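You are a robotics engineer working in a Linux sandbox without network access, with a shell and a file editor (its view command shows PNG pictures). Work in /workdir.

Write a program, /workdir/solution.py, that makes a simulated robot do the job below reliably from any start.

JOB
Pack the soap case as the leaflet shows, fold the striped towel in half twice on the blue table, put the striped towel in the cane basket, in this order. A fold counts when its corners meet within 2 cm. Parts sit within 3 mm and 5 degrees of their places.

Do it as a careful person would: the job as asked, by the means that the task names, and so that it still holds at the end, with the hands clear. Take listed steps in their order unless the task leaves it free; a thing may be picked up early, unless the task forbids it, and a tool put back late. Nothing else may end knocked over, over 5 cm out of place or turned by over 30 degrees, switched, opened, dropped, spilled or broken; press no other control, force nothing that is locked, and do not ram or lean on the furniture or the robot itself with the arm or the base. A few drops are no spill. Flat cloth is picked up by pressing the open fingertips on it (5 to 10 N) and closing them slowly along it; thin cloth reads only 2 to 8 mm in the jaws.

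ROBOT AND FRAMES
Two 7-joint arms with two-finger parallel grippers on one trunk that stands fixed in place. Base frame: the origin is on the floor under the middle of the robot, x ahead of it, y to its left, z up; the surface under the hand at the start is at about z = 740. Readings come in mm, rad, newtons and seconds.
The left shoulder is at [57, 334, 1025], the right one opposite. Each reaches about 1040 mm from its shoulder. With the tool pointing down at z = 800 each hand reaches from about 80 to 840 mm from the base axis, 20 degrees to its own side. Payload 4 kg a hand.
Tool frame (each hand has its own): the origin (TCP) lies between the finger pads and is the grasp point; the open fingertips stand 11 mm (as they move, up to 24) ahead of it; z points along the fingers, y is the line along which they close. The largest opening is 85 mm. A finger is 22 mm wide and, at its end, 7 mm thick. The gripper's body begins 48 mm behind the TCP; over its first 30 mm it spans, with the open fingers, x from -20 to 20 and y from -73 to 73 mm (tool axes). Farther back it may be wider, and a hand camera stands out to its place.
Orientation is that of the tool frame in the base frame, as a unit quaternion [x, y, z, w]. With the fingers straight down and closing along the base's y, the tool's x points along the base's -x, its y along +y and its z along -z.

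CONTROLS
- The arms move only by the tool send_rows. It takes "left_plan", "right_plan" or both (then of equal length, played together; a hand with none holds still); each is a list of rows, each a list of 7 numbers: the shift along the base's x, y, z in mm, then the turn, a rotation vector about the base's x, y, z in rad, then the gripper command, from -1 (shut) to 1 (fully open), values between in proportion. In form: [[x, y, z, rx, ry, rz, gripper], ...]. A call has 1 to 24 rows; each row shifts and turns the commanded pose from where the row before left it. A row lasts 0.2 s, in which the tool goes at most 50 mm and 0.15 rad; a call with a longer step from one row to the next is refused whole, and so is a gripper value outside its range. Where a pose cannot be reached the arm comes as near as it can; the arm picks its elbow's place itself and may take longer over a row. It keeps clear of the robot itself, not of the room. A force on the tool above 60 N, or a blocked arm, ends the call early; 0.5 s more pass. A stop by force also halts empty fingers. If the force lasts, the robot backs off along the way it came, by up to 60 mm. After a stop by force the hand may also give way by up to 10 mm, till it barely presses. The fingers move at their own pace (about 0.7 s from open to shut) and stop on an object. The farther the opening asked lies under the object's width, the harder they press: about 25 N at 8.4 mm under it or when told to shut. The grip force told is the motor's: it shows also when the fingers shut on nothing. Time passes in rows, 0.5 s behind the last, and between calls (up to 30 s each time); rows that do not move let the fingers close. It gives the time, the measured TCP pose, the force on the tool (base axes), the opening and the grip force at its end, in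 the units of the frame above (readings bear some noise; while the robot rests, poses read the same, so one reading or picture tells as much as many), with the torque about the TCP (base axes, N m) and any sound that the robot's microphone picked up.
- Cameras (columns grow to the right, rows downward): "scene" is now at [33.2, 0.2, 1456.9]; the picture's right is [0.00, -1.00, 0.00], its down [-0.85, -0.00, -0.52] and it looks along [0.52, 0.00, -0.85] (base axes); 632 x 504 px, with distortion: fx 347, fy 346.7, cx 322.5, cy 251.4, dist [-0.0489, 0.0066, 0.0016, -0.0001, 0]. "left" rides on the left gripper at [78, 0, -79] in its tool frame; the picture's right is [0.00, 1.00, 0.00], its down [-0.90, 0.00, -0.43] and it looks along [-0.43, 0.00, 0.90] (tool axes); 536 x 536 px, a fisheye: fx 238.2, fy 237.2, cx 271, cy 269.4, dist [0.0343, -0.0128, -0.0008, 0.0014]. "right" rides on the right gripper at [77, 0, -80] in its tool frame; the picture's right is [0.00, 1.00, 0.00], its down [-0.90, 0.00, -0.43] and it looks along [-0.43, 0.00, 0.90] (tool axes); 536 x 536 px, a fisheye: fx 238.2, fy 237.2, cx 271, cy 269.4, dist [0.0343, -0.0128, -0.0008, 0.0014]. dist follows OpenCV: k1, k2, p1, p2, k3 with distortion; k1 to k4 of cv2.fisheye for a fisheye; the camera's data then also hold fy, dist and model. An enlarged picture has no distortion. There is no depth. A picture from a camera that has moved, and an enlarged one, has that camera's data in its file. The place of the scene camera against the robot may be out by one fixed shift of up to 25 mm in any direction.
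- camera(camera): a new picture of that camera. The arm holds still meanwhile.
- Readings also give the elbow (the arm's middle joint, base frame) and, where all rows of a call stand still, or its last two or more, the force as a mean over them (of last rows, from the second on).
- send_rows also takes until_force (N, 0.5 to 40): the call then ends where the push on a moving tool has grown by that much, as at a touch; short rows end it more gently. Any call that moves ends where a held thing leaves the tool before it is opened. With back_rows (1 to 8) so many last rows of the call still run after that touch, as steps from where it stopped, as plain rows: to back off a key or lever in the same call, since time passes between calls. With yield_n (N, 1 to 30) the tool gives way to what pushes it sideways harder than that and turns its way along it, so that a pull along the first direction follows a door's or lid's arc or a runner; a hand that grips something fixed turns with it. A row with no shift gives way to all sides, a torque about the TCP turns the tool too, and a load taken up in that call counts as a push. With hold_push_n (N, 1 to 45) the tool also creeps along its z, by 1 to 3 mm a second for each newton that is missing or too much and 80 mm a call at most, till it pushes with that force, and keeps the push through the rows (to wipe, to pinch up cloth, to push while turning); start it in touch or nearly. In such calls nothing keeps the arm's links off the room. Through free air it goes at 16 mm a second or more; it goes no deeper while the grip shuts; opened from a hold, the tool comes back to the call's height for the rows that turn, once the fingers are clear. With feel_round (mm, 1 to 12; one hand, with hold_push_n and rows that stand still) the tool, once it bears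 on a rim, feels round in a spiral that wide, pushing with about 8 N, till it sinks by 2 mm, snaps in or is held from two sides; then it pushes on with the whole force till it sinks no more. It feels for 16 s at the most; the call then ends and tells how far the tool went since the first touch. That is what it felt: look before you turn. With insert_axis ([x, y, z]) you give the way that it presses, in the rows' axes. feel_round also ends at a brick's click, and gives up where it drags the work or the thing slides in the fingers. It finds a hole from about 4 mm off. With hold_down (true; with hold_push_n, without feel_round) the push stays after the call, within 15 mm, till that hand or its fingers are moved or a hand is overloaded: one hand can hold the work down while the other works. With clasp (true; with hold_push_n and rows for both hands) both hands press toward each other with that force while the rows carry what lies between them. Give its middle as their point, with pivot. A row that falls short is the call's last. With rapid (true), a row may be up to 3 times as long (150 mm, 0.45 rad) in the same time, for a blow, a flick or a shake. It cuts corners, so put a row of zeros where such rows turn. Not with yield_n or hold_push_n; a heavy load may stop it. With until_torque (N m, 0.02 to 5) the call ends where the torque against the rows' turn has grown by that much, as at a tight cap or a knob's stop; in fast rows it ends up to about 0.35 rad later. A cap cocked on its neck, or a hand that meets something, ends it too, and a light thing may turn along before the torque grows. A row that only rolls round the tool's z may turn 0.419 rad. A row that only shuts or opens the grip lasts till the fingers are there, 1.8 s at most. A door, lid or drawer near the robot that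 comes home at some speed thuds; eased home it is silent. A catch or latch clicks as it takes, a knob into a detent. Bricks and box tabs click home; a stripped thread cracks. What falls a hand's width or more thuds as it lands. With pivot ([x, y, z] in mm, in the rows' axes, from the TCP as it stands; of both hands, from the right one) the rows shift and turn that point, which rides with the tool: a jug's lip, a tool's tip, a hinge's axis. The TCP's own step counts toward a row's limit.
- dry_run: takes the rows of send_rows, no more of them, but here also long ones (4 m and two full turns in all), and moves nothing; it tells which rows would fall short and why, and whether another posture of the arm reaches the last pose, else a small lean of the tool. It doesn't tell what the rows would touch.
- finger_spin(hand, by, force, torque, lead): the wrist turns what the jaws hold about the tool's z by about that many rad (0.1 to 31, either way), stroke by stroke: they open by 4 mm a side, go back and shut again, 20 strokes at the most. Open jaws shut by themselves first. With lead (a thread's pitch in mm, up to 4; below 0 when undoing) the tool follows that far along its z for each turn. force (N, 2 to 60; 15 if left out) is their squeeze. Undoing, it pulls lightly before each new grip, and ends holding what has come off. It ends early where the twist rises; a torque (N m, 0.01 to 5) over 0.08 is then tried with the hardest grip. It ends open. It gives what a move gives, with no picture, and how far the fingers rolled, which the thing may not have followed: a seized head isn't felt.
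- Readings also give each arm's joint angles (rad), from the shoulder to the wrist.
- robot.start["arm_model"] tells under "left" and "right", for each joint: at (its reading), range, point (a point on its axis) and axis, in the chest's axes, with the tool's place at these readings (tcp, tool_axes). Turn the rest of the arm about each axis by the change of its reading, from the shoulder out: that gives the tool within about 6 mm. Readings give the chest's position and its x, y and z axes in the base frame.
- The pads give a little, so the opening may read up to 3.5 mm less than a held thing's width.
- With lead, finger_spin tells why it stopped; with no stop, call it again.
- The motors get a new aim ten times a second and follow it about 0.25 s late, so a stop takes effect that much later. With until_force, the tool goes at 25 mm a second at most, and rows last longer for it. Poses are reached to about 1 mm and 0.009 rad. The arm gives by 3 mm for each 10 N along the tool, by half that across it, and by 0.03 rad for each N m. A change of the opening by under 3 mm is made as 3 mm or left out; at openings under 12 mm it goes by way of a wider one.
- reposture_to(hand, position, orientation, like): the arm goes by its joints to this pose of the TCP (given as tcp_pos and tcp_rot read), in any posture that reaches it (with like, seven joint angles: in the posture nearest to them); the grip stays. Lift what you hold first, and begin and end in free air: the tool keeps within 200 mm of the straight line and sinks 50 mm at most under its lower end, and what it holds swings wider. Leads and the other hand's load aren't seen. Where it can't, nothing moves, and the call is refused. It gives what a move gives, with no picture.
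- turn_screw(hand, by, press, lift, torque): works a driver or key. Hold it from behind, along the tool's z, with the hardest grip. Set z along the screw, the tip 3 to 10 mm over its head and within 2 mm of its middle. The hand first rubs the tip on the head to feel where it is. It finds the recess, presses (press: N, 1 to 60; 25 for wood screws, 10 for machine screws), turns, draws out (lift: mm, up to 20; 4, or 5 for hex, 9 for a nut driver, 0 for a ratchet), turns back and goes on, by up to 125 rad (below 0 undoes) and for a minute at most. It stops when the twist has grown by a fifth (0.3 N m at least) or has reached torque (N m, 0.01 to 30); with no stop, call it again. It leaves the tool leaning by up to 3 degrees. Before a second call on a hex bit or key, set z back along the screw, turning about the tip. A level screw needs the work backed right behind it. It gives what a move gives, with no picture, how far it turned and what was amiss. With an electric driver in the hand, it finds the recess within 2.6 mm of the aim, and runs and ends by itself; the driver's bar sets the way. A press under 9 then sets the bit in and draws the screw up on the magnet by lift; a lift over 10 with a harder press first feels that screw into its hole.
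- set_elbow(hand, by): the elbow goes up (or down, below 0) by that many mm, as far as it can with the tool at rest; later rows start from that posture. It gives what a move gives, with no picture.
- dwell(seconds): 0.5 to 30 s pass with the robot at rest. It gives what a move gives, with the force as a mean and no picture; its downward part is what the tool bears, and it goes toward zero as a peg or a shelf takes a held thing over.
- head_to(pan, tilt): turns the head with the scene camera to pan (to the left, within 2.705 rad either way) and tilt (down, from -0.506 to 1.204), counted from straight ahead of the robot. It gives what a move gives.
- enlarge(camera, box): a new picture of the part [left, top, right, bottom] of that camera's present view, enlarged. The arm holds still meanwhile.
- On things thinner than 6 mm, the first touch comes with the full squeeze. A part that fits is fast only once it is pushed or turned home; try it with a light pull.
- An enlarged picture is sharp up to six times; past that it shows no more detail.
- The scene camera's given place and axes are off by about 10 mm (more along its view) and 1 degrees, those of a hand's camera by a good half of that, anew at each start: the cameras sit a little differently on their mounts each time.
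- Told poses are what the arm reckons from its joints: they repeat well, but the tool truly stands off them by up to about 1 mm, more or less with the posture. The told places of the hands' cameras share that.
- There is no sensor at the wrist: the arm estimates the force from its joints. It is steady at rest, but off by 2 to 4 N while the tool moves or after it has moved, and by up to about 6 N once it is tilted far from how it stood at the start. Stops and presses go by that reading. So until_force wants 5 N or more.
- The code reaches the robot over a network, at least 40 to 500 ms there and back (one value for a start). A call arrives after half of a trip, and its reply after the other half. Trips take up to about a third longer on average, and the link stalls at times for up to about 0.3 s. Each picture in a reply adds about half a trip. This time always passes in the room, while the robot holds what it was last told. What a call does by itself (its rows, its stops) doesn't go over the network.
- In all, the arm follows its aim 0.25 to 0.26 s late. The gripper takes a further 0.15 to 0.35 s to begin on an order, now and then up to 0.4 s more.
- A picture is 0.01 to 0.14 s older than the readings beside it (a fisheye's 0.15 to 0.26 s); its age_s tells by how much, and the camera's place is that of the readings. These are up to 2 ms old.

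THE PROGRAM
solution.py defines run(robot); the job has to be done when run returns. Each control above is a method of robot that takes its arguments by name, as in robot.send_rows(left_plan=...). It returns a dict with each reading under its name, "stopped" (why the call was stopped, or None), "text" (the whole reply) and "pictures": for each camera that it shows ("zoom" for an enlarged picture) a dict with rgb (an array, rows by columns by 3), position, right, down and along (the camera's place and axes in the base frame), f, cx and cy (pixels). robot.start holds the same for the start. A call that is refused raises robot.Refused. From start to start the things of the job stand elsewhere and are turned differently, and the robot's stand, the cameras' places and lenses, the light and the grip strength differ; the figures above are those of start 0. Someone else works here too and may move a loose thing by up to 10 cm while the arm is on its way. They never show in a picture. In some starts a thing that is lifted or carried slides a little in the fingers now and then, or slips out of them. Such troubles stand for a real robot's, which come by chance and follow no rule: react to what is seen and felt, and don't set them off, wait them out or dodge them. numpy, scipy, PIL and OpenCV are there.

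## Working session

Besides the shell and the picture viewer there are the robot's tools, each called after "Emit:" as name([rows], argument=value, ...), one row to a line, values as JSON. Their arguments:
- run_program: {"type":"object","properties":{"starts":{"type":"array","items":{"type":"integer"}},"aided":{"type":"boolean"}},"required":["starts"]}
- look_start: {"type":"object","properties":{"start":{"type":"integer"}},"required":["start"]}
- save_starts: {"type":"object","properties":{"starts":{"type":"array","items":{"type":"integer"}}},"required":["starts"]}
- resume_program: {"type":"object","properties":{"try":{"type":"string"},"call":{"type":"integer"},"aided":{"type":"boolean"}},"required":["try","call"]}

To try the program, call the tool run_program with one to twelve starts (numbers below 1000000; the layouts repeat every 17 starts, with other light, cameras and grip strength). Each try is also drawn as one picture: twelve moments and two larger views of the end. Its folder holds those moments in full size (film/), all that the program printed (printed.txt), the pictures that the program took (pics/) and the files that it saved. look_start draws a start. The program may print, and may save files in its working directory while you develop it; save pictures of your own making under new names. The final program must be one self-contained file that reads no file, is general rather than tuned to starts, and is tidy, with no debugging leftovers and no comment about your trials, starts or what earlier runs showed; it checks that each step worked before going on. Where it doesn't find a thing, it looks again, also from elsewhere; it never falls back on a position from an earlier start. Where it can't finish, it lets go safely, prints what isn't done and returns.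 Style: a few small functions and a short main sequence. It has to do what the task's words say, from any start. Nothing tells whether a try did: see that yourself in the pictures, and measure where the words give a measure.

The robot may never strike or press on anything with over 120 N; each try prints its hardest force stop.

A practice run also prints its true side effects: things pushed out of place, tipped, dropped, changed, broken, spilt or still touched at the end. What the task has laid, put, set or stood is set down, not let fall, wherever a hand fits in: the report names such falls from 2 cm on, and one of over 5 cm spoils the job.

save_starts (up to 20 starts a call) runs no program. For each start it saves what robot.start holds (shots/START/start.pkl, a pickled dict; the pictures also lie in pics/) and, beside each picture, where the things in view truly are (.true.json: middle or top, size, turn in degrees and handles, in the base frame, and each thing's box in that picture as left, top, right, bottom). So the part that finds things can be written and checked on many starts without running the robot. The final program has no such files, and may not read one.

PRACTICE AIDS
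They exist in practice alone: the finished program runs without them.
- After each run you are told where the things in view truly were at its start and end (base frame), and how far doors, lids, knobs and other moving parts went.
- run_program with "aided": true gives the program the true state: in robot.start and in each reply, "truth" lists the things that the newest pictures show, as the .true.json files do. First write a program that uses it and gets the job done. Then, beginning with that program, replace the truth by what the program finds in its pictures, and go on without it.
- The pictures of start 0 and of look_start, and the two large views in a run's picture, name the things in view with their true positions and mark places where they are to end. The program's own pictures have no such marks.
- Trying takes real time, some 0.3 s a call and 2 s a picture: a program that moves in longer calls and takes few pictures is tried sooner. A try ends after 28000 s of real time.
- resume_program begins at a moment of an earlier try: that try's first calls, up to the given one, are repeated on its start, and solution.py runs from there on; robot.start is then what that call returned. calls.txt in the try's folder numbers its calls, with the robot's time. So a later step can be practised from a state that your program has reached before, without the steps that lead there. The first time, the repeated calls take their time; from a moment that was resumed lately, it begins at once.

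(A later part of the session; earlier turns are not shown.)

```bash
cd /workdir; for s in 220 237 254 271 288 322 373 407; do echo == $s; grep -E "hang1|FOLD1|SHORT|STOP" runs/012_start$s/log.txt | cut -c1-220; done; cat runs/012_start220/log.txt | cut -c1-200 | head -12
```

```text
== 220
   SHORT lift0 right 8 [0.356, 1.154, -0.101, 0.74, 0.094, 1.244, -0.433] time: 35.0 left_tcp_pos: [472.4, -64.1, 792.4] left_tcp_rot: [0.004, 1.0, -0.003, 0.001] left_contact_force: [-0.1, 0.7, -0.5] left_torque: [-0.28
   SHORT lift left 83 [0.377, 0.902, -0.819, 1.243, 0.642, 1.26, 1.962] time: 37.8 left_tcp_pos: [472.7, -64.4, 886.5] left_tcp_rot: [0.004, 1.0, 0.0, -0.002] left_contact_force: [1.3, 2.2, 0.8] left_torque: [-0.28, 0.1,
   SHORT lift right 73 [0.281, 1.108, -0.469, 0.552, 0.414, 1.529, -0.524] time: 37.8 left_tcp_pos: [472.7, -64.4, 886.5] left_tcp_rot: [0.004, 1.0, 0.0, -0.002] left_contact_force: [1.3, 2.2, 0.8] left_torque: [-0.28, 0
   SHORT shift left 59 [0.223, 0.775, -0.871, 1.351, 0.59, 1.285, 2.032] time: 39.6 left_tcp_pos: [472.3, -1.4, 933.7] left_tcp_rot: [0.004, 1.0, 0.0, -0.001] left_contact_force: [0.1, 0.6, -1.0] left_torque: [-0.15, -0.
   SHORT shift right 72 [0.45, 1.269, -0.417, 0.035, 0.414, 1.838, -0.468] time: 39.6 left_tcp_pos: [472.3, -1.4, 933.7] left_tcp_rot: [0.004, 1.0, 0.0, -0.001] left_contact_force: [0.1, 0.6, -1.0] left_torque: [-0.15, -
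   hang1 [[438, 43, 741], [445, -34, 741], [719, -75, 741], [713, 25, 741]] top 924.0 open 0.24 spread 305
   SHORT lay left 261 [0.218, 0.764, -0.867, 1.349, 0.588, 1.306, 2.033] time: 40.9 left_tcp_pos: [472.9, 7.4, 938.8] left_tcp_rot: [-0.001, 1.0, 0.009, -0.001] left_contact_force: [-0.1, 0.2, -0.6] left_torque: [-0.06, 
   SHORT lay right 245 [0.456, 1.271, -0.422, 0.019, 0.407, 1.841, -0.471] time: 40.9 left_tcp_pos: [472.9, 7.4, 938.8] left_tcp_rot: [-0.001, 1.0, 0.009, -0.001] left_contact_force: [-0.1, 0.2, -0.6] left_torque: [-0.06
   SHORT up left 70 [0.281, 0.735, -0.881, 1.176, 0.557, 1.471, 2.066] time: 45.3 left_tcp_pos: [472.5, -14.6, 999.5] left_tcp_rot: [0.003, 1.0, 0.007, 0.001] left_contact_force: [-0.1, 0.8, 0.0] left_torque: [-0.22, 0.0
   SHORT up right 92 [0.419, 1.187, -0.272, 0.079, 0.258, 1.866, -0.449] time: 45.3 left_tcp_pos: [472.5, -14.6, 999.5] left_tcp_rot: [0.003, 1.0, 0.007, 0.001] left_contact_force: [-0.1, 0.8, 0.0] left_torque: [-0.22, 0
   FOLD1 [[443, 45, 742], [458, -24, 741], [713, -76, 741], [708, 30, 741]] top 785.0 open 0.29 spread 296
   SHORT hover left 10 [0.339, 1.042, -0.443, 1.166, 0.344, 0.939, 0.812] time: 51.3 left_tcp_pos: [584.1, -23.6, 772.1] left_tcp_rot: [-0.706, 0.706, -0.044, -0.043] left_contact_force: [-0.6, 13.9, 0.9] left_torque: [-
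   SHORT hover right 9 [-0.152, 0.949, -0.623, 1.51, 0.524, 0.831, 0.953] time: 51.3 left_tcp_pos: [584.1, -23.6, 772.1] left_tcp_rot: [-0.706, 0.706, -0.044, -0.043] left_contact_force: [-0.6, 13.9, 0.9] left_torque: [-
   SHORT lift left 9 [0.344, 0.878, -0.475, 1.035, 0.29, 1.216, 0.836] time: 62.1 left_tcp_pos: [583.8, -23.6, 907.9] left_tcp_rot: [-0.705, 0.707, -0.046, -0.038] left_contact_force: [-1.3, 14.7, 0.0] left_mean force: [
   SHORT lift right 9 [-0.192, 0.757, -0.716, 1.395, 0.403, 1.11, 1.018] time: 62.1 left_tcp_pos: [583.8, -23.6, 907.9] left_tcp_rot: [-0.705, 0.707, -0.046, -0.038] left_contact_force: [-1.3, 14.7, 0.0] left_mean force:
   SHORT shift left 8 [0.354, 0.956, -0.464, 0.86, 0.29, 1.319, 0.881] time: 63.8 left_tcp_pos: [613.6, -24.9, 908.5] left_tcp_rot: [0.707, -0.705, 0.04, 0.041] left_contact_force: [-1.8, 27.1, -2.1] left_mean force: [-1
   SHORT shift right 11 [-0.166, 0.819, -0.7, 1.264, 0.408, 1.175, 1.054] time: 63.8 left_tcp_pos: [613.6, -24.9, 908.5] left_tcp_rot: [0.707, -0.705, 0.04, 0.041] left_contact_force: [-1.8, 27.1, -2.1] left_mean force: 
   SHORT lay left 23 [0.857, 0.724, -0.002, 1.923, 0.749, 0.321, 0.017] time: 68.6 left_tcp_pos: [438.6, -9.1, 770.5] left_tcp_rot: [-0.697, 0.698, -0.133, 0.099] left_contact_force: [1.5, 39.0, 3.3] left_torque: [-3.62,
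   SHORT lay right 17 [0.955, 0.668, 0.688, 2.349, 1.168, -0.276, -0.061] time: 68.6 left_tcp_pos: [438.6, -9.1, 770.5] left_tcp_rot: [-0.697, 0.698, -0.133, 0.099] left_contact_force: [1.5, 39.0, 3.3] left_torque: [-3.6
STOP stopped in row 4 (left hand): the arm was blocked (hand on the other arm); the commanded pose is now the measured one
== 237
   SHORT lift left 84 [0.38, 0.899, -0.81, 1.253, 0.642, 1.246, 1.955] time: 31.2 left_tcp_pos: [472.1, -64.5, 884.6] left_tcp_rot: [0.003, 1.0, 0.0, 0.001] left_contact_force: [-0.6, -0.7, -0.2] left_torque: [0.21, -0.1
   SHORT lift right 81 [0.316, 1.098, -0.304, 0.565, 0.271, 1.503, -0.482] time: 31.2 left_tcp_pos: [472.1, -64.5, 884.6] left_tcp_rot: [0.003, 1.0, 0.0, 0.001] left_contact_force: [-0.6, -0.7, -0.2] left_torque: [0.21, 
   SHORT shift left 59 [0.227, 0.771, -0.864, 1.358, 0.588, 1.274, 2.03] time: 32.8 left_tcp_pos: [472.7, -1.4, 932.5] left_tcp_rot: [0.003, 1.0, 0.0, 0.001] left_contact_force: [-0.8, -1.8, -0.6] left_torque: [0.28, -0.
   SHORT shift right 69 [0.457, 1.272, -0.272, 0.021, 0.271, 1.843, -0.468] time: 32.8 left_tcp_pos: [472.7, -1.4, 932.5] left_tcp_rot: [0.003, 1.0, 0.0, 0.001] left_contact_force: [-0.8, -1.8, -0.6] left_torque: [0.28, 
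   hang1 [[458, 41, 741], [454, -45, 741], [730, -67, 741], [721, -7, 741]] top 932.0 open 0.21 spread 293
   SHORT lay left 261 [0.222, 0.761, -0.862, 1.353, 0.586, 1.302, 2.04] time: 33.8 left_tcp_pos: [473.1, 7.5, 938.4] left_tcp_rot: [0.003, 1.0, 0.009, 0.001] left_contact_force: [-0.7, -0.5, 0.5] left_torque: [0.05, -0.2
   SHORT lay right 248 [0.464, 1.267, -0.276, 0.021, 0.265, 1.84, -0.476] time: 33.8 left_tcp_pos: [473.1, 7.5, 938.4] left_tcp_rot: [0.003, 1.0, 0.009, 0.001] left_contact_force: [-0.7, -0.5, 0.5] left_torque: [0.05, -0
   SHORT up left 70 [0.288, 0.735, -0.873, 1.175, 0.553, 1.475, 2.066] time: 37.7 left_tcp_pos: [472.3, -14.8, 999.7] left_tcp_rot: [0.003, 1.0, 0.009, 0.001] left_contact_force: [0.0, -0.9, -0.2] left_torque: [0.27, 0.0
   SHORT up right 92 [0.429, 1.208, -0.246, 0.024, 0.234, 1.894, -0.442] time: 37.7 left_tcp_pos: [472.3, -14.8, 999.7] left_tcp_rot: [0.003, 1.0, 0.009, 0.001] left_contact_force: [0.0, -0.9, -0.2] left_torque: [0.27, 0
   FOLD1 [[448, 47, 741], [446, -28, 741], [717, -58, 741], [716, 26, 741]] top 774.0 open 0.3 spread 289
   SHORT hover left 11 [0.337, 1.037, -0.435, 1.175, 0.34, 0.932, 0.815] time: 43.2 left_tcp_pos: [584.3, -19.6, 770.8] left_tcp_rot: [0.706, -0.706, 0.043, 0.041] left_contact_force: [0.1, 13.2, -0.8] left_torque: [-1.4
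   SHORT hover right 9 [-0.131, 0.939, -0.592, 1.511, 0.489, 0.813, 0.97] time: 43.2 left_tcp_pos: [584.3, -19.6, 770.8] left_tcp_rot: [0.706, -0.706, 0.043, 0.041] left_contact_force: [0.1, 13.2, -0.8] left_torque: [-1.
   SHORT lift left 9 [0.34, 0.887, -0.468, 1.019, 0.274, 1.234, 0.848] time: 59.0 left_tcp_pos: [585.0, -21.1, 907.2] left_tcp_rot: [-0.706, 0.706, -0.041, -0.043] left_contact_force: [-0.2, 27.0, -3.7] left_mean force: 
   SHORT lift right 10 [-0.164, 0.752, -0.668, 1.379, 0.363, 1.11, 1.051] time: 59.0 left_tcp_pos: [585.0, -21.1, 907.2] left_tcp_rot: [-0.706, 0.706, -0.041, -0.043] left_contact_force: [-0.2, 27.0, -3.7] left_mean forc
   SHORT shift left 12 [0.358, 0.949, -0.45, 0.857, 0.291, 1.326, 0.888] time: 60.6 left_tcp_pos: [616.6, -20.2, 912.6] left_tcp_rot: [-0.706, 0.707, -0.039, -0.033] left_contact_force: [-2.8, 41.1, -5.7] left_mean force
   SHORT shift right 11 [-0.145, 0.803, -0.656, 1.26, 0.368, 1.162, 1.075] time: 60.6 left_tcp_pos: [616.6, -20.2, 912.6] left_tcp_rot: [-0.706, 0.707, -0.039, -0.033] left_contact_force: [-2.8, 41.1, -5.7] left_mean for
   SHORT lay left 209 [0.344, 0.927, -0.456, 0.944, 0.279, 1.257, 0.853] time: 61.7 left_tcp_pos: [605.6, -20.5, 902.6] left_tcp_rot: [0.714, -0.698, 0.044, 0.041] left_contact_force: [4.3, 45.1, 1.2] left_torque: [-5.17
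   SHORT lay right 214 [-0.14, 0.792, -0.653, 1.302, 0.387, 1.129, 1.073] time: 61.7 left_tcp_pos: [605.6, -20.5, 902.6] left_tcp_rot: [0.714, -0.698, 0.044, 0.041] left_contact_force: [4.3, 45.1, 1.2] left_torque: [-5.1
STOP stopped in row 4 (right hand): the force on the tool passed its limit at 61 N (the readings are from after the stop) (hand on the other arm); the commanded pose is now the measured one
   SHORT up left 116 [0.113, 1.086, -1.215, 1.031, 0.88, 1.408, 0.522] time: 66.9 left_tcp_pos: [576.7, -28.4, 918.8] left_tcp_rot: [0.708, -0.701, 0.053, 0.065] left_contact_force: [-1.4, -1.2, 1.6] left_torque: [0.38, 
   SHORT up right 114 [-0.211, 0.709, -0.691, 1.426, 0.346, 1.065, 1.105] time: 66.9 left_tcp_pos: [576.7, -28.4, 918.8] left_tcp_rot: [0.708, -0.701, 0.053, 0.065] left_contact_force: [-1.4, -1.2, 1.6] left_torque: [0.3
== 254
   SHORT lift left 85 [0.394, 0.892, -0.777, 1.248, 0.616, 1.239, 1.974] time: 34.6 left_tcp_pos: [472.7, -65.3, 883.7] left_tcp_rot: [0.004, 1.0, 0.001, 0.0] left_contact_force: [-1.7, -0.3, 0.4] left_torque: [0.05, -0.
   SHORT lift right 80 [0.304, 1.1, -0.346, 0.567, 0.305, 1.504, -0.49] time: 34.6 left_tcp_pos: [472.7, -65.3, 883.7] left_tcp_rot: [0.004, 1.0, 0.001, 0.0] left_contact_force: [-1.7, -0.3, 0.4] left_torque: [0.05, -0.6
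   SHORT shift left 59 [0.241, 0.761, -0.831, 1.354, 0.564, 1.267, 2.053] time: 36.1 left_tcp_pos: [472.1, -2.0, 932.7] left_tcp_rot: [0.004, 1.0, 0.0, 0.0] left_contact_force: [-2.7, -0.1, 0.2] left_torque: [0.21, -0.96
   SHORT shift right 69 [0.457, 1.274, -0.311, 0.021, 0.307, 1.843, -0.468] time: 36.1 left_tcp_pos: [472.1, -2.0, 932.7] left_tcp_rot: [0.004, 1.0, 0.0, 0.0] left_contact_force: [-2.7, -0.1, 0.2] left_torque: [0.21, -0.
   hang1 [[424, 6, 747], [443, -2, 744], [711, -61, 741], [696, 23, 741]] top 928.0 open 0.17 spread 295
   SHORT lay left 260 [0.243, 0.752, -0.826, 1.346, 0.564, 1.3, 2.058] time: 37.3 left_tcp_pos: [472.5, 6.4, 938.6] left_tcp_rot: [0.004, 1.0, 0.012, 0.0] left_contact_force: [-2.9, 0.4, 1.6] left_torque: [-0.07, -0.95, 
   SHORT lay right 247 [0.457, 1.251, -0.314, 0.059, 0.302, 1.817, -0.482] time: 37.3 left_tcp_pos: [472.5, 6.4, 938.6] left_tcp_rot: [0.004, 1.0, 0.012, 0.0] left_contact_force: [-2.9, 0.4, 1.6] left_torque: [-0.07, -0.
   SHORT up left 70 [0.3, 0.724, -0.838, 1.171, 0.527, 1.464, 2.08] time: 41.0 left_tcp_pos: [472.8, -15.6, 999.6] left_tcp_rot: [0.0, 1.0, 0.007, 0.0] left_contact_force: [-2.7, 0.8, 3.0] left_torque: [-0.07, -0.5, -0.1
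   SHORT up right 92 [0.431, 1.213, -0.3, 0.021, 0.291, 1.894, -0.442] time: 41.0 left_tcp_pos: [472.8, -15.6, 999.6] left_tcp_rot: [0.0, 1.0, 0.007, 0.0] left_contact_force: [-2.7, 0.8, 3.0] left_torque: [-0.07, -0.5, -
   FOLD1 [[441, 17, 741], [449, -2, 744], [706, -51, 741], [700, 21, 741]] top 782.0 open 0.28 spread 274
   SHORT hover left 9 [0.347, 1.018, -0.414, 1.206, 0.307, 0.908, 0.834] time: 46.5 left_tcp_pos: [577.0, -21.9, 773.2] left_tcp_rot: [-0.703, 0.708, -0.047, -0.044] left_contact_force: [-4.5, 15.0, 2.5] left_torque: [-1
   SHORT hover right 10 [-0.166, 0.946, -0.651, 1.539, 0.559, 0.817, 0.909] time: 46.5 left_tcp_pos: [577.0, -21.9, 773.2] left_tcp_rot: [-0.703, 0.708, -0.047, -0.044] left_contact_force: [-4.5, 15.0, 2.5] left_torque: 
   SHORT lift left 9 [0.351, 0.857, -0.445, 1.061, 0.255, 1.203, 0.85] time: 58.1 left_tcp_pos: [577.7, -22.6, 910.3] left_tcp_rot: [-0.705, 0.707, -0.046, -0.041] left_contact_force: [-2.4, 13.9, 3.8] left_mean force: [
   SHORT lift right 11 [-0.201, 0.759, -0.742, 1.412, 0.426, 1.112, 0.993] time: 58.1 left_tcp_pos: [577.7, -22.6, 910.3] left_tcp_rot: [-0.705, 0.707, -0.046, -0.041] left_contact_force: [-2.4, 13.9, 3.8] left_mean forc
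   SHORT shift left 9 [0.354, 0.925, -0.438, 0.916, 0.26, 1.281, 0.89] time: 59.6 left_tcp_pos: [607.5, -22.3, 910.2] left_tcp_rot: [-0.705, 0.706, -0.045, -0.041] left_contact_force: [-4.6, 28.0, 6.5] left_mean force: [
   SHORT shift right 10 [-0.176, 0.817, -0.728, 1.293, 0.433, 1.162, 1.025] time: 59.6 left_tcp_pos: [607.5, -22.3, 910.2] left_tcp_rot: [-0.705, 0.706, -0.045, -0.041] left_contact_force: [-4.6, 28.0, 6.5] left_mean for
STOP stopped in row 17 (left hand): the arm was blocked (hand on the other arm); the commanded pose is now the measured one
   SHORT lay left 34 [0.885, 0.684, 0.04, 1.969, 0.71, 0.302, 0.035] time: 64.8 left_tcp_pos: [431.6, 3.4, 780.6] left_tcp_rot: [0.703, -0.691, 0.134, -0.101] left_contact_force: [-4.7, -0.1, 4.0] left_torque: [0.1, -0.9
   SHORT lay right 12 [1.011, 0.682, 0.747, 2.363, 1.147, -0.342, -0.068] time: 64.8 left_tcp_pos: [431.6, 3.4, 780.6] left_tcp_rot: [0.703, -0.691, 0.134, -0.101] left_contact_force: [-4.7, -0.1, 4.0] left_torque: [0.1,
== 271
   SHORT lift0 right 6 [0.356, 1.152, -0.099, 0.74, 0.094, 1.248, -0.429] time: 28.6 left_tcp_pos: [471.5, -64.9, 790.8] left_tcp_rot: [0.002, 1.0, -0.001, 0.001] left_contact_force: [0.3, -0.1, -0.3] left_torque: [-0.06
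   SHORT lift left 91 [0.379, 0.908, -0.808, 1.262, 0.648, 1.23, 1.948] time: 31.1 left_tcp_pos: [472.0, -65.0, 877.6] left_tcp_rot: [0.002, 1.0, -0.002, 0.001] left_contact_force: [0.1, -0.6, -0.1] left_torque: [0.03, -
   SHORT lift right 79 [0.283, 1.117, -0.468, 0.552, 0.419, 1.527, -0.524] time: 31.1 left_tcp_pos: [472.0, -65.0, 877.6] left_tcp_rot: [0.002, 1.0, -0.002, 0.001] left_contact_force: [0.1, -0.6, -0.1] left_torque: [0.03
   SHORT shift left 54 [0.216, 0.768, -0.867, 1.358, 0.585, 1.285, 2.037] time: 33.0 left_tcp_pos: [472.6, 4.2, 934.3] left_tcp_rot: [0.002, 1.0, 0.003, -0.002] left_contact_force: [0.4, 0.4, 1.1] left_torque: [-0.18, 0.
   SHORT shift right 69 [0.449, 1.255, -0.428, 0.072, 0.422, 1.813, -0.483] time: 33.0 left_tcp_pos: [472.6, 4.2, 934.3] left_tcp_rot: [0.002, 1.0, 0.003, -0.002] left_contact_force: [0.4, 0.4, 1.1] left_torque: [-0.18, 
   hang1 [[452, 50, 741], [456, -27, 741], [732, -50, 741], [725, 16, 741]] top 930.0 open 0.19 spread 297
   SHORT lay left 264 [0.218, 0.761, -0.864, 1.349, 0.585, 1.311, 2.044] time: 34.0 left_tcp_pos: [472.8, 9.9, 939.5] left_tcp_rot: [0.003, 1.0, 0.011, -0.002] left_contact_force: [0.2, -1.6, -0.3] left_torque: [0.13, 0.
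   SHORT lay right 247 [0.452, 1.255, -0.435, 0.061, 0.414, 1.813, -0.487] time: 34.0 left_tcp_pos: [472.8, 9.9, 939.5] left_tcp_rot: [0.003, 1.0, 0.011, -0.002] left_contact_force: [0.2, -1.6, -0.3] left_torque: [0.13, 
   SHORT up left 69 [0.279, 0.73, -0.876, 1.18, 0.55, 1.471, 2.07] time: 37.5 left_tcp_pos: [472.6, -12.3, 1001.3] left_tcp_rot: [0.002, 1.0, 0.007, 0.002] left_contact_force: [0.8, 0.5, -0.3] left_torque: [-0.1, 0.17, 0
   SHORT up right 93 [0.422, 1.201, -0.375, 0.056, 0.361, 1.873, -0.454] time: 37.5 left_tcp_pos: [472.6, -12.3, 1001.3] left_tcp_rot: [0.002, 1.0, 0.007, 0.002] left_contact_force: [0.8, 0.5, -0.3] left_torque: [-0.1, 0
   FOLD1 [[456, 51, 741], [463, -28, 741], [734, -46, 741], [725, 22, 741]] top 781.0 open 0.3 spread 294
   SHORT  left 14 [0.33, 1.035, -0.45, 1.127, 0.335, 0.958, 0.838] time: 50.2 left_tcp_pos: [597.9, -26.8, 787.1] left_tcp_rot: [-0.703, 0.707, -0.057, -0.044] left_contact_force: [-2.0, 7.8, 18.0] left_torque: [-2.23, 0
   SHORT lift left 15 [0.347, 0.89, -0.475, 0.963, 0.279, 1.26, 0.862] time: 58.7 left_tcp_pos: [595.4, -28.9, 922.4] left_tcp_rot: [-0.702, 0.709, -0.053, -0.042] left_contact_force: [-0.9, 2.1, 15.8] left_mean force: [
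< truncated lines 79-110 >
...T shift right 70 [0.459, 1.276, -0.363, 0.019, 0.363, 1.845, -0.471] time: 35.8 left_tcp_pos: [473.9, 4.8, 933.6] left_tcp_rot: [0.002, 1.0, 0.0, 0.0] left_contact_force: [-0.6, -2.1, -2.6] left_torque: [0.23, -0.
   hang1 [[429, 47, 741], [447, -12, 750], [699, -73, 741], [707, 48, 741]] top 922.0 open 0.26 spread 295
   SHORT lay left 263 [0.222, 0.757, -0.859, 1.353, 0.585, 1.307, 2.042] time: 37.2 left_tcp_pos: [472.7, 9.8, 939.5] left_tcp_rot: [0.002, 1.0, 0.012, 0.0] left_contact_force: [-0.2, -0.3, -1.4] left_torque: [-0.12, -0.
   SHORT lay right 247 [0.459, 1.258, -0.368, 0.051, 0.358, 1.822, -0.485] time: 37.2 left_tcp_pos: [472.7, 9.8, 939.5] left_tcp_rot: [0.002, 1.0, 0.012, 0.0] left_contact_force: [-0.2, -0.3, -1.4] left_torque: [-0.12, -
   SHORT up left 70 [0.279, 0.73, -0.874, 1.18, 0.548, 1.471, 2.07] time: 41.5 left_tcp_pos: [472.5, -12.6, 1000.7] left_tcp_rot: [0.002, 1.0, 0.007, 0.001] left_contact_force: [0.6, 0.8, -2.2] left_torque: [-0.26, 0.0, 
   SHORT up right 93 [0.431, 1.21, -0.236, 0.026, 0.225, 1.892, -0.443] time: 41.5 left_tcp_pos: [472.5, -12.6, 1000.7] left_tcp_rot: [0.002, 1.0, 0.007, 0.001] left_contact_force: [0.6, 0.8, -2.2] left_torque: [-0.26, 0
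   FOLD1 [[429, 40, 741], [452, 4, 741], [702, -68, 741], [702, 53, 741]] top 771.0 open 0.3 spread 294
   SHORT hover left 10 [0.321, 1.005, -0.433, 1.246, 0.339, 0.894, 0.817] time: 47.8 left_tcp_pos: [573.8, -9.8, 773.4] left_tcp_rot: [-0.704, 0.708, -0.044, -0.041] left_contact_force: [-1.1, 15.2, 5.0] left_torque: [-1
   SHORT hover right 10 [-0.119, 0.93, -0.597, 1.543, 0.501, 0.794, 0.935] time: 47.8 left_tcp_pos: [573.8, -9.8, 773.4] left_tcp_rot: [-0.704, 0.708, -0.044, -0.041] left_contact_force: [-1.1, 15.2, 5.0] left_torque: [-
   SHORT lift left 9 [0.316, 0.841, -0.471, 1.105, 0.269, 1.182, 0.852] time: 59.3 left_tcp_pos: [575.7, -10.8, 909.6] left_tcp_rot: [-0.705, 0.707, -0.047, -0.042] left_contact_force: [-1.2, 29.7, -0.7] left_mean force:
   SHORT lift right 10 [-0.154, 0.737, -0.677, 1.419, 0.368, 1.082, 1.009] time: 59.3 left_tcp_pos: [575.7, -10.8, 909.6] left_tcp_rot: [-0.705, 0.707, -0.047, -0.042] left_contact_force: [-1.2, 29.7, -0.7] left_mean for
   SHORT shift left 13 [0.34, 0.911, -0.45, 0.929, 0.284, 1.306, 0.881] time: 61.0 left_tcp_pos: [605.0, -8.5, 915.1] left_tcp_rot: [0.707, -0.706, 0.033, 0.033] left_contact_force: [-3.3, 42.4, -1.6] left_mean force: [-
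   SHORT shift right 11 [-0.131, 0.792, -0.665, 1.29, 0.375, 1.152, 1.044] time: 61.0 left_tcp_pos: [605.0, -8.5, 915.1] left_tcp_rot: [0.707, -0.706, 0.033, 0.033] left_contact_force: [-3.3, 42.4, -1.6] left_mean force:
   SHORT lay left 214 [0.089, 1.304, -1.648, 1.009, 1.342, 1.642, 0.398] time: 65.0 left_tcp_pos: [600.3, -13.9, 905.4] left_tcp_rot: [0.719, -0.691, 0.056, 0.041] left_contact_force: [-2.2, 48.0, 4.0] left_torque: [-5.6
   SHORT lay right 213 [-0.131, 0.787, -0.658, 1.323, 0.379, 1.126, 1.023] time: 65.0 left_tcp_pos: [600.3, -13.9, 905.4] left_tcp_rot: [0.719, -0.691, 0.056, 0.041] left_contact_force: [-2.2, 48.0, 4.0] left_torque: [-5
   SHORT up left 104 [0.07, 1.255, -1.679, 1.089, 1.281, 1.672, 0.326] time: 68.9 left_tcp_pos: [564.1, -14.9, 935.1] left_tcp_rot: [0.716, -0.694, 0.05, 0.053] left_contact_force: [1.6, 54.5, 5.8] left_torque: [-7.0, -0
   SHORT up right 99 [-0.145, 0.681, -0.675, 1.407, 0.367, 1.134, 1.028] time: 68.9 left_tcp_pos: [564.1, -14.9, 935.1] left_tcp_rot: [0.716, -0.694, 0.05, 0.053] left_contact_force: [1.6, 54.5, 5.8] left_torque: [-7.0, 
== 373
   SHORT lift0 left 6 [0.4, 1.019, -0.744, 1.335, 0.723, 1.066, 1.892] time: 37.2 left_tcp_pos: [472.4, -65.1, 790.1] left_tcp_rot: [0.002, 1.0, 0.002, 0.0] left_contact_force: [0.1, 0.4, -1.4] left_torque: [0.1, 0.09, 0
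   SHORT lift0 right 6 [0.361, 1.161, -0.096, 0.724, 0.096, 1.26, -0.433] time: 37.2 left_tcp_pos: [472.4, -65.1, 790.1] left_tcp_rot: [0.002, 1.0, 0.002, 0.0] left_contact_force: [0.1, 0.4, -1.4] left_torque: [0.1, 0.09
   SHORT lift left 85 [0.387, 0.901, -0.803, 1.244, 0.639, 1.251, 1.957] time: 39.8 left_tcp_pos: [472.2, -65.2, 884.4] left_tcp_rot: [0.002, 1.0, 0.002, 0.0] left_contact_force: [0.1, 0.7, -1.1] left_torque: [0.05, 0.04
   SHORT lift right 73 [0.311, 1.093, -0.342, 0.557, 0.307, 1.52, -0.494] time: 39.8 left_tcp_pos: [472.2, -65.2, 884.4] left_tcp_rot: [0.002, 1.0, 0.002, 0.0] left_contact_force: [0.1, 0.7, -1.1] left_torque: [0.05, 0.0
   SHORT shift left 60 [0.227, 0.771, -0.86, 1.354, 0.583, 1.274, 2.033] time: 41.9 left_tcp_pos: [472.6, -1.9, 932.3] left_tcp_rot: [0.002, 1.0, -0.002, 0.0] left_contact_force: [0.9, -0.1, -0.8] left_torque: [0.15, 0.1
   SHORT shift right 70 [0.45, 1.265, -0.312, 0.031, 0.304, 1.84, -0.468] time: 41.9 left_tcp_pos: [472.6, -1.9, 932.3] left_tcp_rot: [0.002, 1.0, -0.002, 0.0] left_contact_force: [0.9, -0.1, -0.8] left_torque: [0.15, 0.
   hang1 [[456, 51, 741], [455, -45, 741], [732, -58, 741], [728, 5, 741]] top 933.0 open 0.2 spread 297
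   SHORT lay left 260 [0.229, 0.763, -0.855, 1.344, 0.583, 1.309, 2.044] time: 43.3 left_tcp_pos: [473.4, 6.4, 938.7] left_tcp_rot: [0.003, 1.0, 0.011, -0.001] left_contact_force: [0.1, 0.0, -1.2] left_torque: [0.15, 0.0
   SHORT lay right 246 [0.456, 1.267, -0.316, 0.021, 0.3, 1.841, -0.473] time: 43.3 left_tcp_pos: [473.4, 6.4, 938.7] left_tcp_rot: [0.003, 1.0, 0.011, -0.001] left_contact_force: [0.1, 0.0, -1.2] left_torque: [0.15, 0.0
   SHORT up left 70 [0.286, 0.733, -0.869, 1.173, 0.546, 1.471, 2.07] time: 48.4 left_tcp_pos: [472.9, -14.9, 999.9] left_tcp_rot: [0.002, 1.0, 0.006, 0.0] left_contact_force: [-0.1, -0.5, -1.7] left_torque: [0.19, -0.02
   SHORT up right 92 [0.426, 1.206, -0.276, 0.03, 0.264, 1.892, -0.443] time: 48.4 left_tcp_pos: [472.9, -14.9, 999.9] left_tcp_rot: [0.002, 1.0, 0.006, 0.0] left_contact_force: [-0.1, -0.5, -1.7] left_torque: [0.19, -0.
   FOLD1 [[458, 52, 741], [459, -27, 741], [731, -56, 741], [724, 24, 741]] top 779.0 open 0.28 spread 294
   SHORT  left 11 [0.337, 1.042, -0.447, 1.119, 0.328, 0.969, 0.843] time: 64.8 left_tcp_pos: [595.9, -28.2, 784.7] left_tcp_rot: [-0.702, 0.708, -0.052, -0.046] left_contact_force: [-1.3, 6.1, 14.9] left_torque: [-1.51,
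   SHORT lift left 15 [0.354, 0.89, -0.469, 0.96, 0.276, 1.262, 0.862] time: 74.9 left_tcp_pos: [594.6, -31.0, 922.5] left_tcp_rot: [-0.702, 0.709, -0.053, -0.042] left_contact_force: [-1.1, 4.7, 17.4] left_mean force: [
   SHORT lift right 10 [-0.089, 0.792, -0.649, 1.319, 0.435, 1.171, 0.983] time: 74.9 left_tcp_pos: [594.6, -31.0, 922.5] left_tcp_rot: [-0.702, 0.709, -0.053, -0.042] left_contact_force: [-1.1, 4.7, 17.4] left_mean forc
   SHORT shift left 7 [0.379, 0.981, -0.447, 0.778, 0.29, 1.37, 0.902] time: 76.6 left_tcp_pos: [623.8, -28.7, 914.5] left_tcp_rot: [-0.704, 0.708, -0.039, -0.035] left_contact_force: [-1.2, 5.8, 23.0] left_mean force: [
   SHORT shift right 20 [-0.073, 0.878, -0.646, 1.185, 0.435, 1.234, 1.033] time: 76.6 left_tcp_pos: [623.8, -28.7, 914.5] left_tcp_rot: [-0.704, 0.708, -0.039, -0.035] left_contact_force: [-1.2, 5.8, 23.0] left_mean for
   SHORT lay left 22 [0.833, 0.703, -0.003, 1.902, 0.698, 0.23, 0.08] time: 81.5 left_tcp_pos: [454.4, -41.3, 788.3] left_tcp_rot: [-0.693, 0.695, -0.18, 0.064] left_contact_force: [-6.6, 1.4, 51.4] left_torque: [-3.79, 
   SHORT lay right 26 [0.764, 0.641, 0.424, 2.285, 0.639, -0.091, 0.445] time: 81.5 left_tcp_pos: [454.4, -41.3, 788.3] left_tcp_rot: [-0.693, 0.695, -0.18, 0.064] left_contact_force: [-6.6, 1.4, 51.4] left_torque: [-3.7
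STOP stopped in row 3 (left hand): the force on the tool passed its limit at 61 N (the readings are from after the stop) (hand on the other arm); the commanded pose is now the measured one
   SHORT up left 113 [0.848, 0.632, -0.019, 1.979, 0.682, 0.206, 0.059] time: 85.7 left_tcp_pos: [423.7, -41.2, 806.8] left_tcp_rot: [0.695, -0.693, 0.187, -0.046] left_contact_force: [0.6, -0.3, -0.3] left_torque: [0.09
   SHORT up right 112 [0.883, 0.569, 0.483, 2.346, 0.668, -0.045, 0.361] time: 85.7 left_tcp_pos: [423.7, -41.2, 806.8] left_tcp_rot: [0.695, -0.693, 0.187, -0.046] left_contact_force: [0.6, -0.3, -0.3] left_torque: [0.0
   SHORT lay right 28 [-0.506, 0.571, -0.346, 2.231, -0.415, 0.216, 0.639] time: 111.6 left_tcp_pos: [450.3, 332.0, 949.9] left_tcp_rot: [-0.602, 0.798, 0.007, 0.015] left_contact_force: [-0.2, 1.0, -1.5] left_torque: [-
   SHORT up right 29 [-0.023, 0.347, 0.063, 1.943, -0.031, 0.892, 0.077] time: 117.4 left_tcp_pos: [450.9, 331.7, 949.9] left_tcp_rot: [-0.602, 0.798, 0.008, 0.016] left_contact_force: [0.4, -1.0, -1.1] left_torque: [0.1
== 407
   SHORT lift left 85 [0.375, 0.901, -0.817, 1.253, 0.646, 1.244, 1.957] time: 25.1 left_tcp_pos: [472.9, -64.4, 884.2] left_tcp_rot: [0.004, 1.0, -0.002, 0.001] left_contact_force: [0.9, 0.0, -0.1] left_torque: [0.13, 0
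   SHORT lift right 79 [0.307, 1.098, -0.34, 0.564, 0.3, 1.508, -0.487] time: 25.1 left_tcp_pos: [472.9, -64.4, 884.2] left_tcp_rot: [0.004, 1.0, -0.002, 0.001] left_contact_force: [0.9, 0.0, -0.1] left_torque: [0.13, 0.
   SHORT shift left 59 [0.229, 0.777, -0.867, 1.347, 0.59, 1.286, 2.028] time: 26.6 left_tcp_pos: [472.2, -2.2, 933.0] left_tcp_rot: [0.002, 1.0, 0.001, -0.002] left_contact_force: [1.5, -2.1, -0.1] left_torque: [0.51, 0
   SHORT shift right 68 [0.457, 1.265, -0.29, 0.038, 0.286, 1.833, -0.473] time: 26.6 left_tcp_pos: [472.2, -2.2, 933.0] left_tcp_rot: [0.002, 1.0, 0.001, -0.002] left_contact_force: [1.5, -2.1, -0.1] left_torque: [0.51,
   hang1 [[417, -6, 748], [453, -12, 746], [709, -65, 741], [692, 31, 741]] top 920.0 open 0.2 spread 298
   SHORT lay left 260 [0.225, 0.763, -0.864, 1.353, 0.593, 1.302, 2.032] time: 27.6 left_tcp_pos: [472.1, 6.2, 937.9] left_tcp_rot: [0.002, 1.0, 0.01, 0.003] left_contact_force: [1.2, -0.9, -0.2] left_torque: [0.24, -0.0
   SHORT lay right 248 [0.461, 1.258, -0.272, 0.044, 0.26, 1.826, -0.48] time: 27.6 left_tcp_pos: [472.1, 6.2, 937.9] left_tcp_rot: [0.002, 1.0, 0.01, 0.003] left_contact_force: [1.2, -0.9, -0.2] left_torque: [0.24, -0.0
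   SHORT up left 69 [0.286, 0.738, -0.878, 1.166, 0.552, 1.478, 2.065] time: 31.1 left_tcp_pos: [472.9, -15.9, 999.7] left_tcp_rot: [0.001, 1.0, 0.006, -0.002] left_contact_force: [0.8, 0.1, 1.1] left_torque: [0.05, -0.1
   SHORT up right 94 [0.424, 1.197, -0.262, 0.059, 0.248, 1.871, -0.45] time: 31.1 left_tcp_pos: [472.9, -15.9, 999.7] left_tcp_rot: [0.001, 1.0, 0.006, -0.002] left_contact_force: [0.8, 0.1, 1.1] left_torque: [0.05, -0.
   FOLD1 [[442, -38, 758], [464, -22, 746], [687, -66, 741], [672, 36, 741]] top 790.0 open 0.33 spread 247
   SHORT  right 12 [-0.084, 0.826, -0.527, 1.539, 0.424, 0.89, 0.991] time: 51.7 left_tcp_pos: [568.1, -51.9, 835.5] left_tcp_rot: [-0.703, 0.708, -0.052, -0.045] left_contact_force: [-1.5, 2.5, 14.9] left_torque: [-1.41
   SHORT  left 15 [0.356, 0.998, -0.468, 1.23, 0.335, 0.864, 0.791] time: 53.7 left_tcp_pos: [566.7, -54.2, 787.8] left_tcp_rot: [-0.696, 0.712, -0.074, -0.055] left_contact_force: [-8.0, 4.8, 33.1] left_torque: [-2.68, 
STOP stopped in row 2 (right hand): the arm was blocked (hand on the other arm); the commanded pose is now the measured one
   SHORT lift left 18 [0.403, 0.862, -0.466, 1.005, 0.295, 1.248, 0.794] time: 60.8 left_tcp_pos: [571.0, -48.9, 925.2] left_tcp_rot: [-0.703, 0.709, -0.048, -0.031] left_contact_force: [-5.6, 2.0, 16.6] left_mean force:
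   SHORT lift right 9 [-0.122, 0.712, -0.59, 1.447, 0.339, 1.084, 1.054] time: 60.8 left_tcp_pos: [571.0, -48.9, 925.2] left_tcp_rot: [-0.703, 0.709, -0.048, -0.031] left_contact_force: [-5.6, 2.0, 16.6] left_mean force:
   SHORT shift left 13 [0.403, 0.935, -0.463, 0.866, 0.291, 1.316, 0.843] time: 62.4 left_tcp_pos: [597.9, -50.7, 920.3] left_tcp_rot: [-0.703, 0.709, -0.047, -0.037] left_contact_force: [-5.0, 3.0, 30.7] left_mean force
   SHORT shift right 12 [-0.091, 0.768, -0.565, 1.335, 0.365, 1.141, 1.072] time: 62.4 left_tcp_pos: [597.9, -50.7, 920.3] left_tcp_rot: [-0.703, 0.709, -0.047, -0.037] left_contact_force: [-5.0, 3.0, 30.7] left_mean for
STOP stopped in row 15 (right hand): the force on the tool passed its limit at 61 N (the readings are from after the stop) (hand on the other arm); the commanded pose is now the measured one
   SHORT lay left 45 [0.672, 0.696, -0.216, 1.812, 0.595, 0.372, 0.229] time: 66.1 left_tcp_pos: [452.3, -59.6, 808.0] left_tcp_rot: [-0.696, 0.698, -0.164, 0.029] left_contact_force: [-0.3, 1.3, 3.5] left_torque: [-0.16
   SHORT lay right 41 [0.428, 0.552, 0.082, 2.231, 0.578, 0.087, 0.609] time: 66.1 left_tcp_pos: [452.3, -59.6, 808.0] left_tcp_rot: [-0.696, 0.698, -0.164, 0.029] left_contact_force: [-0.3, 1.3, 3.5] left_torque: [-0.16
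STOP stopped in row 17 (right hand): the force on the tool passed its limit at 62 N (the readings are from after the stop); the commanded pose is now the measured one
   SHORT lay right 30 [-0.689, 0.564, -0.456, 2.288, -0.265, 0.192, 0.583] time: 95.3 left_tcp_pos: [447.8, 329.0, 944.9] left_tcp_rot: [-0.601, 0.799, 0.01, 0.008] left_contact_force: [-1.4, 0.1, -1.1] left_torque: [0.1
home 16.3 None | left [480.2, 300.4, 1000.2] F[0.0, 1.1, 0.6] o85.3 g0.0 | right [479.6, -300.4, 1000.0] F[-0.3, 2.1, -0.2] o85.3 g0.1
[-0.337, 0.368, -0.562, 1.62, 0.206, 1.213, 1.302] [-0.354, 0.372, -0.585, 1.62, 0.211, 1.216, 1.297]
   start [[445, 140, 741], [443, -262, 741], [720, -273, 741], [722, 127, 741]] top 742.0 open 1.0 spread 496
pinch 33.4 None | left [474.0, -64.9, 766.4] F[0.5, 0.4, 6.2] o2.4 g20.3 | right [694.4, -68.8, 765.5] F[-1.1, -0.5, 8.1] o8.2 g2.9
   SHORT lift0 right 8 [0.356, 1.154, -0.101, 0.74, 0.094, 1.244, -0.433] time: 35.0 left_tcp_pos: [472.4, -64.1, 792.4] left_tcp_rot: [0.004, 1.0, -0.003, 0.001] left_contact_force: [-0.1, 0.7, -0.5]
   SHORT lift left 83 [0.377, 0.902, -0.819, 1.243, 0.642, 1.26, 1.962] time: 37.8 left_tcp_pos: [472.7, -64.4, 886.5] left_tcp_rot: [0.004, 1.0, 0.0, -0.002] left_contact_force: [1.3, 2.2, 0.8] left_
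   SHORT lift right 73 [0.281, 1.108, -0.469, 0.552, 0.414, 1.529, -0.524] time: 37.8 left_tcp_pos: [472.7, -64.4, 886.5] left_tcp_rot: [0.004, 1.0, 0.0, -0.002] left_contact_force: [1.3, 2.2, 0.8] le
   SHORT shift left 59 [0.223, 0.775, -0.871, 1.351, 0.59, 1.285, 2.032] time: 39.6 left_tcp_pos: [472.3, -1.4, 933.7] left_tcp_rot: [0.004, 1.0, 0.0, -0.001] left_contact_force: [0.1, 0.6, -1.0] left
   SHORT shift right 72 [0.45, 1.269, -0.417, 0.035, 0.414, 1.838, -0.468] time: 39.6 left_tcp_pos: [472.3, -1.4, 933.7] left_tcp_rot: [0.004, 1.0, 0.0, -0.001] left_contact_force: [0.1, 0.6, -1.0] le
hang 39.6 None | left [472.3, -1.4, 933.7] F[0.1, 0.6, -1.0] o2.4 g19.8 | right [691.8, -19.7, 929.2] F[-0.1, -1.1, -0.9] o2.4 g16.9
   hang1 [[438, 43, 741], [445, -34, 741], [719, -75, 741], [713, 25, 741]] top 924.0 open 0.24 spread 305
   SHORT lay left 261 [0.218, 0.764, -0.867, 1.349, 0.588, 1.306, 2.033] time: 40.9 left_tcp_pos: [472.9, 7.4, 938.8] left_tcp_rot: [-0.001, 1.0, 0.009, -0.001] left_contact_force: [-0.1, 0.2, -0.6] l
```

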